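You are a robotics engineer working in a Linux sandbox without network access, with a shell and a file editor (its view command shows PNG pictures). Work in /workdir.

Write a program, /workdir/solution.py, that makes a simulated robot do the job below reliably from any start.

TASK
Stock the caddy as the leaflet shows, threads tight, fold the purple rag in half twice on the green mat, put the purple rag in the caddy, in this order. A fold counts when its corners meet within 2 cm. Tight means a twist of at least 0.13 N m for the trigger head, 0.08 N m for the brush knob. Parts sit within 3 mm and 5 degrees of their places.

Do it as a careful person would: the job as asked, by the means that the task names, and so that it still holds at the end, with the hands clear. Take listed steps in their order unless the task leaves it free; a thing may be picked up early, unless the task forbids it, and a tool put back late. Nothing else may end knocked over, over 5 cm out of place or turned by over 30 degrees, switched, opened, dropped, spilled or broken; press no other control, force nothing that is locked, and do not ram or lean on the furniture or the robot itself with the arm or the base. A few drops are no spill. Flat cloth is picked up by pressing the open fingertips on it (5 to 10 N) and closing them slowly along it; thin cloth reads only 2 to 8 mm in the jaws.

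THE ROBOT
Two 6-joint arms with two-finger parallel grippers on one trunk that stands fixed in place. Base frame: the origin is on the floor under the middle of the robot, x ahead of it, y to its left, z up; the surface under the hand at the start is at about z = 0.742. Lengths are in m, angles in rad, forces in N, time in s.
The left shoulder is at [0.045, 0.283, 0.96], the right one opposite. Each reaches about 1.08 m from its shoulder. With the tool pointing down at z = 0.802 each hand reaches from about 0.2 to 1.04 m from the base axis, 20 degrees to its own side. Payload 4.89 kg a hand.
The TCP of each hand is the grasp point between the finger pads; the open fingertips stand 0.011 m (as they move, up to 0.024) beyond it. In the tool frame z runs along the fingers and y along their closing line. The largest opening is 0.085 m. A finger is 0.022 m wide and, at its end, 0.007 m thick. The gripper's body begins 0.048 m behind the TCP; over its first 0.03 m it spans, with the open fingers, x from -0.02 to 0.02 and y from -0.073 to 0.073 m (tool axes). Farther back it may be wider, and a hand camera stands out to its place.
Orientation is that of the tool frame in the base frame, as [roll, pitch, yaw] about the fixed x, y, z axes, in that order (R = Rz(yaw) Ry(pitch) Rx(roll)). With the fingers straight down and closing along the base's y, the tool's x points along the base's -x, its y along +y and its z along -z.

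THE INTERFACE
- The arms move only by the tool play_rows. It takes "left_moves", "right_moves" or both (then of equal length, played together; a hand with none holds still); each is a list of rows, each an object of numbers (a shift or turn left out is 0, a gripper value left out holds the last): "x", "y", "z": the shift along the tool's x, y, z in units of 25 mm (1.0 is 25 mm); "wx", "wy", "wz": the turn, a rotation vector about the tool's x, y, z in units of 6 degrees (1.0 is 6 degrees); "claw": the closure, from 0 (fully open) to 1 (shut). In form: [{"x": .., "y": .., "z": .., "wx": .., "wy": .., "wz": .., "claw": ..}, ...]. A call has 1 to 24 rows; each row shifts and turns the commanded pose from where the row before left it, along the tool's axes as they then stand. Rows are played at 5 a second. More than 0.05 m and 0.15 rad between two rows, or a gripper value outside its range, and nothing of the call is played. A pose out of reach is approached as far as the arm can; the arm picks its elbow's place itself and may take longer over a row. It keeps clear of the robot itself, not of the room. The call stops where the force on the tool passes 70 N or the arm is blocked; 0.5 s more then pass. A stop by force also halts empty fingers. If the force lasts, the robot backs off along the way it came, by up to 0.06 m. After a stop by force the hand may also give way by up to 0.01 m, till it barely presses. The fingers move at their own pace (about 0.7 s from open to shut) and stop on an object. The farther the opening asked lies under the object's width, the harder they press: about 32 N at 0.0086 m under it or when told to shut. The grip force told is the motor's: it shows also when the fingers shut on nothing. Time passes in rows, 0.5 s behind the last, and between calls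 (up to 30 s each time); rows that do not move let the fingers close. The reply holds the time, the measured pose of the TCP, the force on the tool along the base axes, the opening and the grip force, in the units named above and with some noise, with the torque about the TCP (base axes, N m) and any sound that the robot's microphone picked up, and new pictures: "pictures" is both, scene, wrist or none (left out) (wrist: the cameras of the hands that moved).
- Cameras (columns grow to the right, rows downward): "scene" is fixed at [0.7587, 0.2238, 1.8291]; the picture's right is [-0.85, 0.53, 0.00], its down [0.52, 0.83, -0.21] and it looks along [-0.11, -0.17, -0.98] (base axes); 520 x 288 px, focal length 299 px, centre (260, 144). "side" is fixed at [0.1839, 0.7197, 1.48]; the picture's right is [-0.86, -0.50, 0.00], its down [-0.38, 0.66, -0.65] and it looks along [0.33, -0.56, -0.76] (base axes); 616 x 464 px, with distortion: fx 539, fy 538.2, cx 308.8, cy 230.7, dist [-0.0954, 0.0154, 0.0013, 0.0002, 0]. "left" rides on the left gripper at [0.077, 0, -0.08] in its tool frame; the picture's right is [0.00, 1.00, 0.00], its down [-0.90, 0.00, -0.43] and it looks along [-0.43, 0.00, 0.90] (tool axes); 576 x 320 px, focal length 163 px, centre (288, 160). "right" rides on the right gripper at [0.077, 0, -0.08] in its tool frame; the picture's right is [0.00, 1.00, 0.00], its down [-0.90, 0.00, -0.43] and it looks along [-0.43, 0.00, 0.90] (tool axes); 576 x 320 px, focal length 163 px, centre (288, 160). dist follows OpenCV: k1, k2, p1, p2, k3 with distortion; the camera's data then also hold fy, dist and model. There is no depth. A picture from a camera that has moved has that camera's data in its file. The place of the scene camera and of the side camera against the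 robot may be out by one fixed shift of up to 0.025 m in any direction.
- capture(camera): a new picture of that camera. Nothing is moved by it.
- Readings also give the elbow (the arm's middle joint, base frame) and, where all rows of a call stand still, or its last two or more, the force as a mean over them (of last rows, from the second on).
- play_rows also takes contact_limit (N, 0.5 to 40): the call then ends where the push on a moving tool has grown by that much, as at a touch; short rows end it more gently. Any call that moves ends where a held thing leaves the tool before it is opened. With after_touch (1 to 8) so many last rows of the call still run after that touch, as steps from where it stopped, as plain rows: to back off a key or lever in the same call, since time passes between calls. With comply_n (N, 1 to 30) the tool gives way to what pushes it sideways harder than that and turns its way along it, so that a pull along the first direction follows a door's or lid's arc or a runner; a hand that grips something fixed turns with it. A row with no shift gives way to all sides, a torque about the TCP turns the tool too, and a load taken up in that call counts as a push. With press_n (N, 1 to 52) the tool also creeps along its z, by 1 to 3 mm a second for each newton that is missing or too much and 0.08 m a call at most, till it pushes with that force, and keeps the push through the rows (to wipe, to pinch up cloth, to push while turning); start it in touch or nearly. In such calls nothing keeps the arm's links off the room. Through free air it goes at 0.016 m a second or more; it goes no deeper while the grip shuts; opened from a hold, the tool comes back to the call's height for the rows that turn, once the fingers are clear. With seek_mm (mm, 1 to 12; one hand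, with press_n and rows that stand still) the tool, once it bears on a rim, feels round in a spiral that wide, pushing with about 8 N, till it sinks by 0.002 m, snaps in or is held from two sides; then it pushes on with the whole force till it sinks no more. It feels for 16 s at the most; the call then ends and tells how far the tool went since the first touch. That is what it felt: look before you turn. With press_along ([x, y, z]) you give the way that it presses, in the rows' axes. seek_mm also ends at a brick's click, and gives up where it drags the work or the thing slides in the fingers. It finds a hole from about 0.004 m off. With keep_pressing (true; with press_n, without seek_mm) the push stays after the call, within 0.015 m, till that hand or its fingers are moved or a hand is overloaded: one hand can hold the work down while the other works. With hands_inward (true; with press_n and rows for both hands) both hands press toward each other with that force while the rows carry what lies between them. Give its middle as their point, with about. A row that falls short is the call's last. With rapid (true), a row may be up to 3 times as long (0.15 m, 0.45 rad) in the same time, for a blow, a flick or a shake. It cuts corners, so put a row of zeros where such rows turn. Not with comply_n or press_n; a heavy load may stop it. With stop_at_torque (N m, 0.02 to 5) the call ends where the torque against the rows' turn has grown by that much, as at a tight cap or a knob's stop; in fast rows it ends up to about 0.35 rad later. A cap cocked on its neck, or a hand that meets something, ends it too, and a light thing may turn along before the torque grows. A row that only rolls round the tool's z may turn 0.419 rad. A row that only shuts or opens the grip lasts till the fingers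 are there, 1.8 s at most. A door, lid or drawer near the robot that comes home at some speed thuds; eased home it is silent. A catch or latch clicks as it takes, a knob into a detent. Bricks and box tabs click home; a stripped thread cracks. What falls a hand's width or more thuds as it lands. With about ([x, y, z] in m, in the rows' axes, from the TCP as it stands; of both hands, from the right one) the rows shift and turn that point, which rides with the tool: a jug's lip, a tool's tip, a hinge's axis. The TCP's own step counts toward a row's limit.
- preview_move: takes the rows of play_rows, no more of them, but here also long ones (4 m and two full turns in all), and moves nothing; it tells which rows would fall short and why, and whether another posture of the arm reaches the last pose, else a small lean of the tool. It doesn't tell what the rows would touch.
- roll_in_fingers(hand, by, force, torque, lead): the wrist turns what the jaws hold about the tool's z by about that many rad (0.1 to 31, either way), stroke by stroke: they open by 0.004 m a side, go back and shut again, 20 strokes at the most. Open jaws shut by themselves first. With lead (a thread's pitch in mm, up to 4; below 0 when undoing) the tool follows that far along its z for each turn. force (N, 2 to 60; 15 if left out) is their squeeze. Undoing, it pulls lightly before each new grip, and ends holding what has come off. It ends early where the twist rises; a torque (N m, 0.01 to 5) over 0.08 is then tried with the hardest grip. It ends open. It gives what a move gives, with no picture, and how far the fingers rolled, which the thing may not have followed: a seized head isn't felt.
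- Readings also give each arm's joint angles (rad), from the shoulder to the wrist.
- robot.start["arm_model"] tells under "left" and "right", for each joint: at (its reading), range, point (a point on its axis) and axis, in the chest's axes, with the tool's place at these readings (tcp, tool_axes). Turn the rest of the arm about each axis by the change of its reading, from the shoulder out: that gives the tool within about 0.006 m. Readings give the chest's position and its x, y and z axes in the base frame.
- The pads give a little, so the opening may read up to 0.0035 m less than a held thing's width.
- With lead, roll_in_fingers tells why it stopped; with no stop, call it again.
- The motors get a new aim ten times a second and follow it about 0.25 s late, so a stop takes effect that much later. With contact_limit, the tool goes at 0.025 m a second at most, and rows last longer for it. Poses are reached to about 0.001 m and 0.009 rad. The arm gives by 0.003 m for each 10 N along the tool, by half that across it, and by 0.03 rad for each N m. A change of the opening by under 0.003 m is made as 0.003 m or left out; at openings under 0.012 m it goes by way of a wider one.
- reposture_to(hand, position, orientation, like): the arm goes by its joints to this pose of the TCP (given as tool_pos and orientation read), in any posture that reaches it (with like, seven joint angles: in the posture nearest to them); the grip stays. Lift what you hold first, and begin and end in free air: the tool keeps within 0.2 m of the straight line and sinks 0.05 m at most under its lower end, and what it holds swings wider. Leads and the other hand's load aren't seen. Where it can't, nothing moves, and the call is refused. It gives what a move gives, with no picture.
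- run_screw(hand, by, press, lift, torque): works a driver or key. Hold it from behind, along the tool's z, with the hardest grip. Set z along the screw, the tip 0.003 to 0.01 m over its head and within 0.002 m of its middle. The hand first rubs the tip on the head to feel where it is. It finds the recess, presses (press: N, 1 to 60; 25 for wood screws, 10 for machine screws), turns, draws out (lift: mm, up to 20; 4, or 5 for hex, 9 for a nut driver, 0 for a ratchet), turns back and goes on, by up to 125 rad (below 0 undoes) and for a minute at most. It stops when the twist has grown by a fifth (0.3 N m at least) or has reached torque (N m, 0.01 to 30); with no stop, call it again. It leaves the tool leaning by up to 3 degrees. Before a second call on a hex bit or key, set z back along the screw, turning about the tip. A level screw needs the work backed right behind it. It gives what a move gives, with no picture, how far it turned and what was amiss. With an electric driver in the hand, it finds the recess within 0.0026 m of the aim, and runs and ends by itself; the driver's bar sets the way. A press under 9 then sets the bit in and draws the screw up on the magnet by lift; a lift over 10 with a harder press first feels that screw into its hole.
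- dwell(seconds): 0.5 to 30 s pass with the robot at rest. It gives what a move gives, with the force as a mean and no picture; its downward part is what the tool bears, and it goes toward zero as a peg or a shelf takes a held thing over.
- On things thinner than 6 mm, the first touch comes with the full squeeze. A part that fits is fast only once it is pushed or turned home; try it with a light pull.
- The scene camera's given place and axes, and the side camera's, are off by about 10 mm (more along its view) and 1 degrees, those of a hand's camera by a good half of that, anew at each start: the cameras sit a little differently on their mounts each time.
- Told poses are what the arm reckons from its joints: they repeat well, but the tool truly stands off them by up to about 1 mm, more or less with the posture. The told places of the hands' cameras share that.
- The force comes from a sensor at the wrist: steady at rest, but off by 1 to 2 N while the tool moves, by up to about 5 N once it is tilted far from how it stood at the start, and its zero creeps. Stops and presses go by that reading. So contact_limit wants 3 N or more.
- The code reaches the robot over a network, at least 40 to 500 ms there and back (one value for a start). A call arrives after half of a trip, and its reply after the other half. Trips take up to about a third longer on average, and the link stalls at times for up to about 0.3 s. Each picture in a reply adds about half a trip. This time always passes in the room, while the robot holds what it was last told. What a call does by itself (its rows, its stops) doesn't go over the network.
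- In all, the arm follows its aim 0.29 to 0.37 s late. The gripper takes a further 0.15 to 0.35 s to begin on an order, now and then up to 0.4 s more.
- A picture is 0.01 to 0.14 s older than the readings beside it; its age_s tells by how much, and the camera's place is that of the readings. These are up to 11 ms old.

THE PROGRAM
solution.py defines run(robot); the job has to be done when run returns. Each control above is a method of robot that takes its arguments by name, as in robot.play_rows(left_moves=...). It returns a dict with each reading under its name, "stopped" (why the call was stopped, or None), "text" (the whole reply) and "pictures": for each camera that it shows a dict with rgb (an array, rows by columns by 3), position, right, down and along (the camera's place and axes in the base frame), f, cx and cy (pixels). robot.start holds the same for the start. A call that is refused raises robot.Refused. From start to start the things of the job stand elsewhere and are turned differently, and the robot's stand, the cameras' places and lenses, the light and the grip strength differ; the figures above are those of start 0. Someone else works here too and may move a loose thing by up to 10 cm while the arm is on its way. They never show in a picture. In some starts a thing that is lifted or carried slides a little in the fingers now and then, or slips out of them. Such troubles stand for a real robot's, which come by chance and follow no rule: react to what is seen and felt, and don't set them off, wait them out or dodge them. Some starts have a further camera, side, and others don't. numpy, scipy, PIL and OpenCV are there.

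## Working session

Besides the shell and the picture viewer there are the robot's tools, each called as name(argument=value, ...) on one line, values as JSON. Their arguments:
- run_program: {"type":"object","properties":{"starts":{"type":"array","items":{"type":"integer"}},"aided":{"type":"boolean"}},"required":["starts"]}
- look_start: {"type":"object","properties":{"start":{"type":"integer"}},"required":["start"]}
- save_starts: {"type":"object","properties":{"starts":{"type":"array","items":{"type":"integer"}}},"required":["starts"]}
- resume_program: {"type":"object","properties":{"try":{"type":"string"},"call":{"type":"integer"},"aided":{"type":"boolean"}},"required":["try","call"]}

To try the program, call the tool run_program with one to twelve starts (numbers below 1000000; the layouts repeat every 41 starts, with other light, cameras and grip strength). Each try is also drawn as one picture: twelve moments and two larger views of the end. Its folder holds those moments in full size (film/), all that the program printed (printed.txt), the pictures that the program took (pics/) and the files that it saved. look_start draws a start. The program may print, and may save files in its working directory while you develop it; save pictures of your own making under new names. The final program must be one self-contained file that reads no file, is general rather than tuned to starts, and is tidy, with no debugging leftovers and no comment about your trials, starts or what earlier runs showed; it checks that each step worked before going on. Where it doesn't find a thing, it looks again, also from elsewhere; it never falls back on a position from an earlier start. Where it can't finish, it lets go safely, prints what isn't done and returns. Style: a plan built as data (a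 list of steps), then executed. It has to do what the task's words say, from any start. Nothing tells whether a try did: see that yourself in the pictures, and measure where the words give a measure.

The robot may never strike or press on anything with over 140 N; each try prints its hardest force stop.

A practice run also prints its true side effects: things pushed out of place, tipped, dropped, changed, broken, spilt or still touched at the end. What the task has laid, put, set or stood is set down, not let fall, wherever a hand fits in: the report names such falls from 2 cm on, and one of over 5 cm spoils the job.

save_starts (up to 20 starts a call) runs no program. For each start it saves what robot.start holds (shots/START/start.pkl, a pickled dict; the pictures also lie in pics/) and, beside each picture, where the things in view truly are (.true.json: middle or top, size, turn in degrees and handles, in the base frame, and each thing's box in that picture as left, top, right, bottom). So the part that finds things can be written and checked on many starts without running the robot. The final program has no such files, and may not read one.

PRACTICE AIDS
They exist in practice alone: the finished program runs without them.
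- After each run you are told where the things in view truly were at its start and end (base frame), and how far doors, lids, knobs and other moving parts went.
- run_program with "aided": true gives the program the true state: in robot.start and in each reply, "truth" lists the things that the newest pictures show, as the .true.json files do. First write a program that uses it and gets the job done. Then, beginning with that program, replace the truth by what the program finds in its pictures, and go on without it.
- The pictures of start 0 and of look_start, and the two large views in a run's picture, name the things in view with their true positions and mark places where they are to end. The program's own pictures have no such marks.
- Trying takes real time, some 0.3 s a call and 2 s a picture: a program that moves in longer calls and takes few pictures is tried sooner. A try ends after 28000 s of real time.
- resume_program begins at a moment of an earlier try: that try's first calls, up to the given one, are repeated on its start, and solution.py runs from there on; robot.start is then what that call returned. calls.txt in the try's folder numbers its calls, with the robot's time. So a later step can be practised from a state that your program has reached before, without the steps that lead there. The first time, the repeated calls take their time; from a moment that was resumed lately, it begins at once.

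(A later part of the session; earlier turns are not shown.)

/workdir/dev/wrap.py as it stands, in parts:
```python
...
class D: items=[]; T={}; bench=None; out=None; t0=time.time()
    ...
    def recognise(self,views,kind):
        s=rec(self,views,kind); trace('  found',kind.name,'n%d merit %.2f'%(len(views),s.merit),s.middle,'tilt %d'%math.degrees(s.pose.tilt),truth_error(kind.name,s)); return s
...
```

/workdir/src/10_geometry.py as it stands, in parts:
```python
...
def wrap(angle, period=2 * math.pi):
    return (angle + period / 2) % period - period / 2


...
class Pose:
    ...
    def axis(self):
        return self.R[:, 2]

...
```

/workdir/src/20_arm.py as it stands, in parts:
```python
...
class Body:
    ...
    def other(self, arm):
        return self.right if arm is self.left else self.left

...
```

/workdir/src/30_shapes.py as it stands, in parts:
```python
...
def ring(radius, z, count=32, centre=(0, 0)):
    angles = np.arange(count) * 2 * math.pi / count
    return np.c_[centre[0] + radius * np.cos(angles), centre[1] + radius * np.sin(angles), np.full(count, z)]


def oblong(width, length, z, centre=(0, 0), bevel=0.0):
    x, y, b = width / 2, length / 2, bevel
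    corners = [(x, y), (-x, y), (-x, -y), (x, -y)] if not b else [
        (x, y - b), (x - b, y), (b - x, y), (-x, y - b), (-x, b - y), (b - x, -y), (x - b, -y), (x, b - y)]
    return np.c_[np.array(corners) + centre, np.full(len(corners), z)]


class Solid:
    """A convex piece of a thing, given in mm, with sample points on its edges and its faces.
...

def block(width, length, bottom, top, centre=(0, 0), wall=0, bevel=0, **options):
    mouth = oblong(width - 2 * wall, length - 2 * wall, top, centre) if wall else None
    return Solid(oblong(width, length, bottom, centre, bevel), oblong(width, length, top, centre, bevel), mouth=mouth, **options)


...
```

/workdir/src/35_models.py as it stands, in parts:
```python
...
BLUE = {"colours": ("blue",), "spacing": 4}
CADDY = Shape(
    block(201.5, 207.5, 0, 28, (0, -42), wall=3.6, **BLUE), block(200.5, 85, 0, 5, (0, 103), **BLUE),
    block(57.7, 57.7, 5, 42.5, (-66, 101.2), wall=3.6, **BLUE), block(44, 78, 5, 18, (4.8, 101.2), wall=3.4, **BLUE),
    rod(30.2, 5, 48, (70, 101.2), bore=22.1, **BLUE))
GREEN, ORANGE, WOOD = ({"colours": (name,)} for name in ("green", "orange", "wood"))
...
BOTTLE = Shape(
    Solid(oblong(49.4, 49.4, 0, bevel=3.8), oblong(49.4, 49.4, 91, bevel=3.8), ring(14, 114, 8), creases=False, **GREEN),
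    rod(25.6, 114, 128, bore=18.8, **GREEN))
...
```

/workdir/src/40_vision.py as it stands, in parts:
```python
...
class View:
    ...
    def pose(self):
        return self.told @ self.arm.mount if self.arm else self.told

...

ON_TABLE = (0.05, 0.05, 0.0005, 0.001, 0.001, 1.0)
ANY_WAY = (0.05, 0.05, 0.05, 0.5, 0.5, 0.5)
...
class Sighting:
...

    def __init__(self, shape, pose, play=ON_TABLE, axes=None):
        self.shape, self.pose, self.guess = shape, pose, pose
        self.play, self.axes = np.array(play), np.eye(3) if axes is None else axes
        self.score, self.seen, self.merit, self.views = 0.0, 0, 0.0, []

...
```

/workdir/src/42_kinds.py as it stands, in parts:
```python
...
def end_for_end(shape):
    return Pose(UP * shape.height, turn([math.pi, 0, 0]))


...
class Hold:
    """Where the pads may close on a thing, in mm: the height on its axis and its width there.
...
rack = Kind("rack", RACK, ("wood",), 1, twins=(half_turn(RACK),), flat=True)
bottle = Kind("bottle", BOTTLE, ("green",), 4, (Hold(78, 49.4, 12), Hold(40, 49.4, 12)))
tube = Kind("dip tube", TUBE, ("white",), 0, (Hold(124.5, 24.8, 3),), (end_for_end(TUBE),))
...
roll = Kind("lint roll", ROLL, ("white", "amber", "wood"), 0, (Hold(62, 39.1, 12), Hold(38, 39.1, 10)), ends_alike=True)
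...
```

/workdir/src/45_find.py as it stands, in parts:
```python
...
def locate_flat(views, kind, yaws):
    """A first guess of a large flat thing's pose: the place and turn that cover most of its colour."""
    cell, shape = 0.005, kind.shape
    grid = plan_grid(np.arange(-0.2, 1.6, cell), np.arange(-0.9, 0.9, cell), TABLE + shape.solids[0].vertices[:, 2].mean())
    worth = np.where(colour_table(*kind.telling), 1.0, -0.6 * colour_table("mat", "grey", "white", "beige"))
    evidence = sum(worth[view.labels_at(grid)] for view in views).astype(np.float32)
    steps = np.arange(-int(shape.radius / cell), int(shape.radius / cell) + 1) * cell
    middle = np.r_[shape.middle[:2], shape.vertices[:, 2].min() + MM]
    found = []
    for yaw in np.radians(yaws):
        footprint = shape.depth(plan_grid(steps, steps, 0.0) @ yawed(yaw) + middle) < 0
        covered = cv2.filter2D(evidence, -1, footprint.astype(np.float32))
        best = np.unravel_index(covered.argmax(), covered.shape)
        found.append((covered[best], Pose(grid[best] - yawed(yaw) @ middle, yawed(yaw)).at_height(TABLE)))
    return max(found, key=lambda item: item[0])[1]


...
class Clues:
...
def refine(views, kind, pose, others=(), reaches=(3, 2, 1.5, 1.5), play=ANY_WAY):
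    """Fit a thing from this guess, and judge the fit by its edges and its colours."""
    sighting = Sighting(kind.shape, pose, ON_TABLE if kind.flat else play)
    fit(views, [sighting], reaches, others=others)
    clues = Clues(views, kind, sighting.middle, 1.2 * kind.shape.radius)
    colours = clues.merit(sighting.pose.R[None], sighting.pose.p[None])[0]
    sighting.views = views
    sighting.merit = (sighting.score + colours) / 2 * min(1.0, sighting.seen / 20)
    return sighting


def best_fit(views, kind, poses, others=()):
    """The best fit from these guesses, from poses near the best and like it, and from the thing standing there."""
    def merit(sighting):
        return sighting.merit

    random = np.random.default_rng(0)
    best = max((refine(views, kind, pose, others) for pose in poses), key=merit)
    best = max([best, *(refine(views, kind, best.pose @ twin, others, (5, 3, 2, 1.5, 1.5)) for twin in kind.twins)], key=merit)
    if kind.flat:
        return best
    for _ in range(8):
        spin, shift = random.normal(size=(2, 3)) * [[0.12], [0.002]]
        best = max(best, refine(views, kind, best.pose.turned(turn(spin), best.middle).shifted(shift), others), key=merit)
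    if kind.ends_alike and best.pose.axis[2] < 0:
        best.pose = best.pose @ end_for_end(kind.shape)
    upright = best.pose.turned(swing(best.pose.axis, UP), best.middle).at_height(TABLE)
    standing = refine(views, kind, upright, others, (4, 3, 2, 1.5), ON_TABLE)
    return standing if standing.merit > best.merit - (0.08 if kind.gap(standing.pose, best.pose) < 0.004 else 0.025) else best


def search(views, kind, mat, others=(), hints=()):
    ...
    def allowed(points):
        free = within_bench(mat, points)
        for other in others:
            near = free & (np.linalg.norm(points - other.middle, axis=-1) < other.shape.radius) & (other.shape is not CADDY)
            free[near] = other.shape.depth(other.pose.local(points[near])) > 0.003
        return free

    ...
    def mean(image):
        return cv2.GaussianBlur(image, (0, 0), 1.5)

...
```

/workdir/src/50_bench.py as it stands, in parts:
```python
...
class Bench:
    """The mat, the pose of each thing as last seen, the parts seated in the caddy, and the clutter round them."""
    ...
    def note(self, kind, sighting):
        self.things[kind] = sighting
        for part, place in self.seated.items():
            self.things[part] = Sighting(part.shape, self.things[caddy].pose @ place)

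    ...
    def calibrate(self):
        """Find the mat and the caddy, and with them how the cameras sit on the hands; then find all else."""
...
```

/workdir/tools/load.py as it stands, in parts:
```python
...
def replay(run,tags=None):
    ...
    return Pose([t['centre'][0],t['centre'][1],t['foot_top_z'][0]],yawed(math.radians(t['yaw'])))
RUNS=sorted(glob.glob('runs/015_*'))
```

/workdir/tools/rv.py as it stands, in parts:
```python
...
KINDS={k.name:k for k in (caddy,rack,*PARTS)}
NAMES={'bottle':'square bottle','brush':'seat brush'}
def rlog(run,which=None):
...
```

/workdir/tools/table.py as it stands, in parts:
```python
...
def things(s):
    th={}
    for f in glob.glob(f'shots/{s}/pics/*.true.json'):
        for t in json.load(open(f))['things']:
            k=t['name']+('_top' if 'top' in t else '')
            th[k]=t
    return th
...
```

```bash
cd /workdir; python - <<'E'
import re
def sub(f,a,b,n=1):
    s=open(f).read(); assert s.count(a)>=1,(f,a); open(f,'w').write(s.replace(a,b) if n==0 else s.replace(a,b,n))
# (g) rounded bottle
sub('src/30_shapes.py','''def oblong(width, length, z, centre=(0, 0), bevel=0.0):
    x, y, b = width / 2, length / 2, bevel
    corners = [(x, y), (-x, y), (-x, -y), (x, -y)] if not b else [
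        (x, y - b), (x - b, y), (b - x, y), (-x, y - b), (-x, b - y), (b - x, -y), (x - b, -y), (x, b - y)]
    return np.c_[np.array(corners) + centre, np.full(len(corners), z)]
''','''def oblong(width, length, z, centre=(0, 0)):
    return np.c_[np.array([(1, 1), (-1, 1), (-1, -1), (1, -1)]) * [width / 2, length / 2] + centre, np.full(4, z)]


def rounded_square(side, radius, z):
    arcs = ring(radius, z, 12)
    return np.vstack([np.roll(arcs, -3 * i, 0)[:4] + corner for i, corner in enumerate(oblong(side - 2 * radius, side - 2 * radius, 0))])
''')
sub('src/30_shapes.py','wall=0, bevel=0, **options):','wall=0, **options):')
sub('src/30_shapes.py','oblong(width, length, bottom, centre, bevel), oblong(width, length, top, centre, bevel)','oblong(width, length, bottom, centre), oblong(width, length, top, centre)')
sub('src/35_models.py','Solid(oblong(49.4, 49.4, 0, bevel=3.8), oblong(49.4, 49.4, 91, bevel=3.8), ring(14, 114, 8), creases=False, **GREEN)','Solid(rounded_square(48.4, 9, 0), rounded_square(48.4, 9, 91), ring(14, 114, 16), creases=False, **GREEN)')
sub('src/42_kinds.py','(Hold(78, 49.4, 12), Hold(40, 49.4, 12))','(Hold(78, 48.4, 12), Hold(40, 48.4, 12))')
# (a) flat things stay on the table
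sub('src/40_vision.py','ON_TABLE = (0.05, 0.05, 0.0005, 0.001, 0.001, 1.0)','ON_MAT = (0.05, 0.05, 1e-5, 1e-5, 1e-5, 1.0)\nSTANDING = (0.05, 0.05, 0.0005, 0.001, 0.001, 1.0)')
sub('src/40_vision.py','play=ON_TABLE, axes=None','play=ON_MAT, axes=None')
sub('src/45_find.py','ON_TABLE if kind.flat else play','ON_MAT if kind.flat else play')
sub('src/45_find.py','(4, 3, 2, 1.5), ON_TABLE)','(4, 3, 2, 1.5), STANDING)')
sub('src/45_find.py','''    if kind.ends_alike and best.pose.axis[2] < 0:
        best.pose = best.pose @ end_for_end(kind.shape)
''','''    if kind.ends_alike and best.pose.axis[2] < 0:
        best.pose = best.pose @ end_for_end(kind.shape)
''')
E
grep -n "ON_TABLE\|bevel" src/*.py tools/*.py | head; cat tools/crops.py; cat tools/cv.py; sed -n 1,40p dev/aid.py
```

```text
tools/t4.py:4:def bottle(w,bev,sh,nz,nd,bore): return Shape(Solid(oblong(w,w,0,bevel=bev),oblong(w,w,sh,bevel=bev),ring(nd/2+1,nz,8),colours=('green',),creases=False),rod(nd,nz,128,bore=bore,colours=('green',)))
exec(open('tools/load.py').read())
def loaded(run,tags=None):
    b,V,T=replay(run,tags); f=pickle.load(open(run+'/found.pkl','rb'))
    for a,m in zip(b.arms,f['mounts']): a.mount=Pose(*m)
    return b,V,T,Pose(*f['mat']),{k:Pose(*v) for k,v in f['found'].items()}
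if __name__=='__main__':
  ims=[]
  for a in sys.argv[1:]:
    s,n=a.split(':'); b,V,T,mat,F=loaded('runs/015_start'+s,['survey']); c=np.array([t for k,t in T.items() if n in k][0]['centre'])
    W=sorted([v for v in V if v.labels_at(c)!=UNSEEN],key=lambda v:norm(v.pose.p-c))[:4]; print(a,len([v for v in V if v.labels_at(c)!=UNSEEN]))
    row=[overlay(v,[],c,26,3.8,l) for v in W for l in (False,True)]; ims+=row+[row[0]*0]*(8-len(row))
  save(ims,8)
exec(open('tools/load.py').read())
# usage: cv.py cols runs... [tags=a,b]  : rectified top views (or raw for tags starting with 'hang'/'side') of logged cloth pictures
args=sys.argv[1:]; cols=int(args[0]); tags=[a[5:].split(',') for a in args if a.startswith('tags=')]; ims=[]
S=0.85
for run in [r for a in args[1:] if not a.startswith('tags=') for r in sorted(glob.glob('runs/'+a))]:
    d=pickle.load(open(run+'/log.pkl','rb'))
    for e in d['log']:
        if 'corners' not in e or (tags and not any(e['tag'].startswith(t) for t in tags[0])): continue
        v=View(e['pic']); rgb=e['pic']['rgb']; C=e['corners']; c=C.mean(0); N=380
        if e['tag'].startswith(('hang','side','lift')):
            u0=v.project(c); im=cv2.warpAffine(rgb,np.array([[2,0,N/2-2*u0[0]],[0,2,N/2-2*u0[1]]]),(N,N),flags=cv2.INTER_CUBIC); U=(v.project(C)-u0)*2+N/2
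        else:
            h=N/2/S/1000; g=np.stack(np.meshgrid(c[1]-np.linspace(-h,h,N),c[0]-np.linspace(-h,h,N),[0.746]),-1)[:,:,0][...,[1,0,2]]
            im=np.ascontiguousarray(sample(rgb,v.project(g))); q=v.on_plane(v.project(C),0.746); U=N/2-(q-c)[:,1::-1]*1000*S
        for i,(p,u) in enumerate(zip(C,U)):
            u=tuple(int(k) for k in np.clip(u,-999,999)); cv2.circle(im,u,4,(255,255,0),1); cv2.putText(im,'%d:%d'%(i,(p[2]-.742)*1000),u,0,.4,(255,255,0))
        cv2.putText(im,run.split('start')[1]+' '+e['tag'],(3,12),0,.5,(255,255,255)); ims.append(im)
save(ims,cols)
import pickle,time
np.set_printoptions(precision=4,suppress=True,linewidth=200)
class X:
    def __init__(s,robot):
        s.robot=robot; print('arm_model' in robot.start); robot.start.setdefault('arm_model',ARM_MODEL); s.b=Body(robot); s.T={}; s.note(robot.start); s.t0=time.time(); s.log=[]
    def note(s,r):
        for t in r.get('truth',[]): s.T[t['name']+('_top' if 'top' in t else '')]=t
    def snap(s,a,tag=''):
        r=s.robot.capture(camera=a.side); s.note(r)
        s.log.append(dict(tag=tag,side=a.side,pic=r['pictures'][a.side],p=a.pose.p,R=a.pose.R,w=a.opening))
    def save(s): pickle.dump(dict(log=s.log,truth=list(s.T.values())),open('log.pkl','wb'))
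    def pose(s,n):
        t=s.T[n]; return Pose([*t['centre'][:2],t['foot_top_z'][0]],yawed(math.radians(t['yaw'])))
    def pr(s,a,tag):
        r=s.b.readings; ex=[l for l in r['text'].split('\n') if not l.startswith(('left','right','chest','clock','stopped'))]
        print(tag,a.pose.p,'yaw%.0f'%np.degrees(wrap(a.pose.yaw-np.pi)),'F',a.force,'Mz',a.reading('moment')[2],'w',a.opening,a.reading('grip_force'),(r['stopped'] or '')[:14],'t',r['clock'],*ex)
    def show(s,n):
        t=s.T[n]; c=s.pose('caddy'); print('   ',n,c.local(t['centre'])*1000,t['foot_top_z'],'yaw',t['yaw']-s.T['caddy']['yaw'],'tilt',t['tilt'],'| caddy',s.T['caddy']['centre'],s.T['caddy']['yaw'])
    def over(s,a,P,z=1.0): a.move(a.pose.at_height(max(z,a.pose.p[2])),P.at_height(z))
    def down(s,a,dist,lim=6):
        n=math.ceil(dist/0.004); return a.play([{'z':dist/n/0.025}]*n,contact_limit=lim)
    def pick(s,a,n,tipz,w,yaw,off=(0,0,0),sq=None):
        for k in range(2):
            P=s.pose(n); G=Pose(P(off)+UP*(tipz+finger_reach(w)),fingers_down(yaw(P) if callable(yaw) else yaw))
            a.set_opening(min(0.085,w+0.022)); s.over(a,G); a.move(G.raised(0.05)); s.snap(a,'pre '+n)
            if norm(s.pose(n).p-P.p)<0.002: break
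            print('MOVED',n,P.p,s.T[n])
        a.move(G)
        a.set_opening(0 if sq is None else w-sq); s.pr(a,'grip '+n)
        a.move(G.at_height(1.0)); s.snap(a,'held '+n); s.pr(a,' lifted')
        return tipz+finger_reach(w)
```

```bash
cd /workdir; python - <<'E'
def sub(f,a,b,n=1):
    s=open(f).read(); assert s.count(a)>=1,(f,a); open(f,'w').write(s.replace(a,b) if n==0 else s.replace(a,b,n))
sub('src/35_models.py','''    block(201.5, 207.5, 0, 28, (0, -42), wall=3.6, **BLUE), block(200.5, 85, 0, 5, (0, 103), **BLUE),
''','''    block(194.3, 200.3, 0, 5, (0, -42), **BLUE), block(200.5, 85, 0, 5, (0, 103), **BLUE),
    *(block(3.6, 207.5, 0, 28, (x, -42), **BLUE) for x in (-98.95, 98.95)),
    *(block(201.5, 3.6, 0, 28, (0, y), **BLUE) for y in (-143.95, 59.95)),
''')
sub('src/45_find.py',''' < other.shape.radius) & (other.shape is not CADDY)''',''' < other.shape.radius)''')
sub('src/45_find.py','TABLE + shape.solids[0].vertices[:, 2].mean())','TABLE + shape.vertices[:, 2].mean() / 2)')
E
cat > tools/t19.py <<'E'
exec(open('tools/load.py').read())
def trace(*a): pass
NAMES={'bottle':'square bottle','brush':'seat brush'}
def one(r):
    b,V,T=replay(r,['survey']); T=V[-1].truth; bench=Bench(b); t0=time.time()
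    bench.tour=lambda lift=0: V
    bench.take_stock=lambda views: bench.note(caddy,bench.recognise(views,caddy))
    b.robot.start['pictures'].setdefault('scene',None)
    bench.calibrate(); s=bench.things[caddy]; t=T['caddy']; out='%s %.0fs merit %.2f score %.2f err %s yaw %.2f'%(r[-2:],time.time()-t0,s.merit,s.score,((s.middle-t['centre'])*1000).round(1),wrap(math.degrees(s.pose.yaw)-t['yaw'],360))
    b2,W,_=replay(r,lambda:0) if 0 else (None,None,None)
    return out
from multiprocessing import Pool
for l in Pool(2).map(one,RUNS if 'RUNS' in dir() else sorted(glob.glob('runs/015_*'))): print(l)
E
export OMP_NUM_THREADS=1 OPENBLAS_NUM_THREADS=1; time python tools/t19.py
```

```text
43 4s merit 0.66 score 0.71 err [-0.2 -0.4  0. ] yaw 0.23
44 4s merit 0.64 score 0.78 err [-0.8 -0.3  0. ] yaw 0.53
49 4s merit 0.68 score 0.71 err [-0.2  0.   0. ] yaw -0.07
52 4s merit 0.68 score 0.72 err [ 0.9 -0.6  0. ] yaw 0.05
57 4s merit 0.70 score 0.75 err [-0.5 -0.6  0. ] yaw 0.03
59 4s merit 0.68 score 0.73 err [-0.2 -0.2  0. ] yaw -0.29
61 4s merit 0.68 score 0.72 err [-0.7 -0.8  0. ] yaw 0.19
63 4s merit 0.63 score 0.65 err [0.4 0.  0. ] yaw 0.26
66 4s merit 0.63 score 0.65 err [-0.7  0.7  0. ] yaw 0.31
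67 5s merit 0.64 score 0.64 err [-0.4 -1.3  0. ] yaw 0.14
71 4s merit 0.70 score 0.76 err [0.8 1.2 0. ] yaw 0.04
77 4s merit 0.69 score 0.75 err [ 0.3  0.6 -0. ] yaw -0.44
real	0m29.439s
user	0m54.988s
sys	0m0.968s
```

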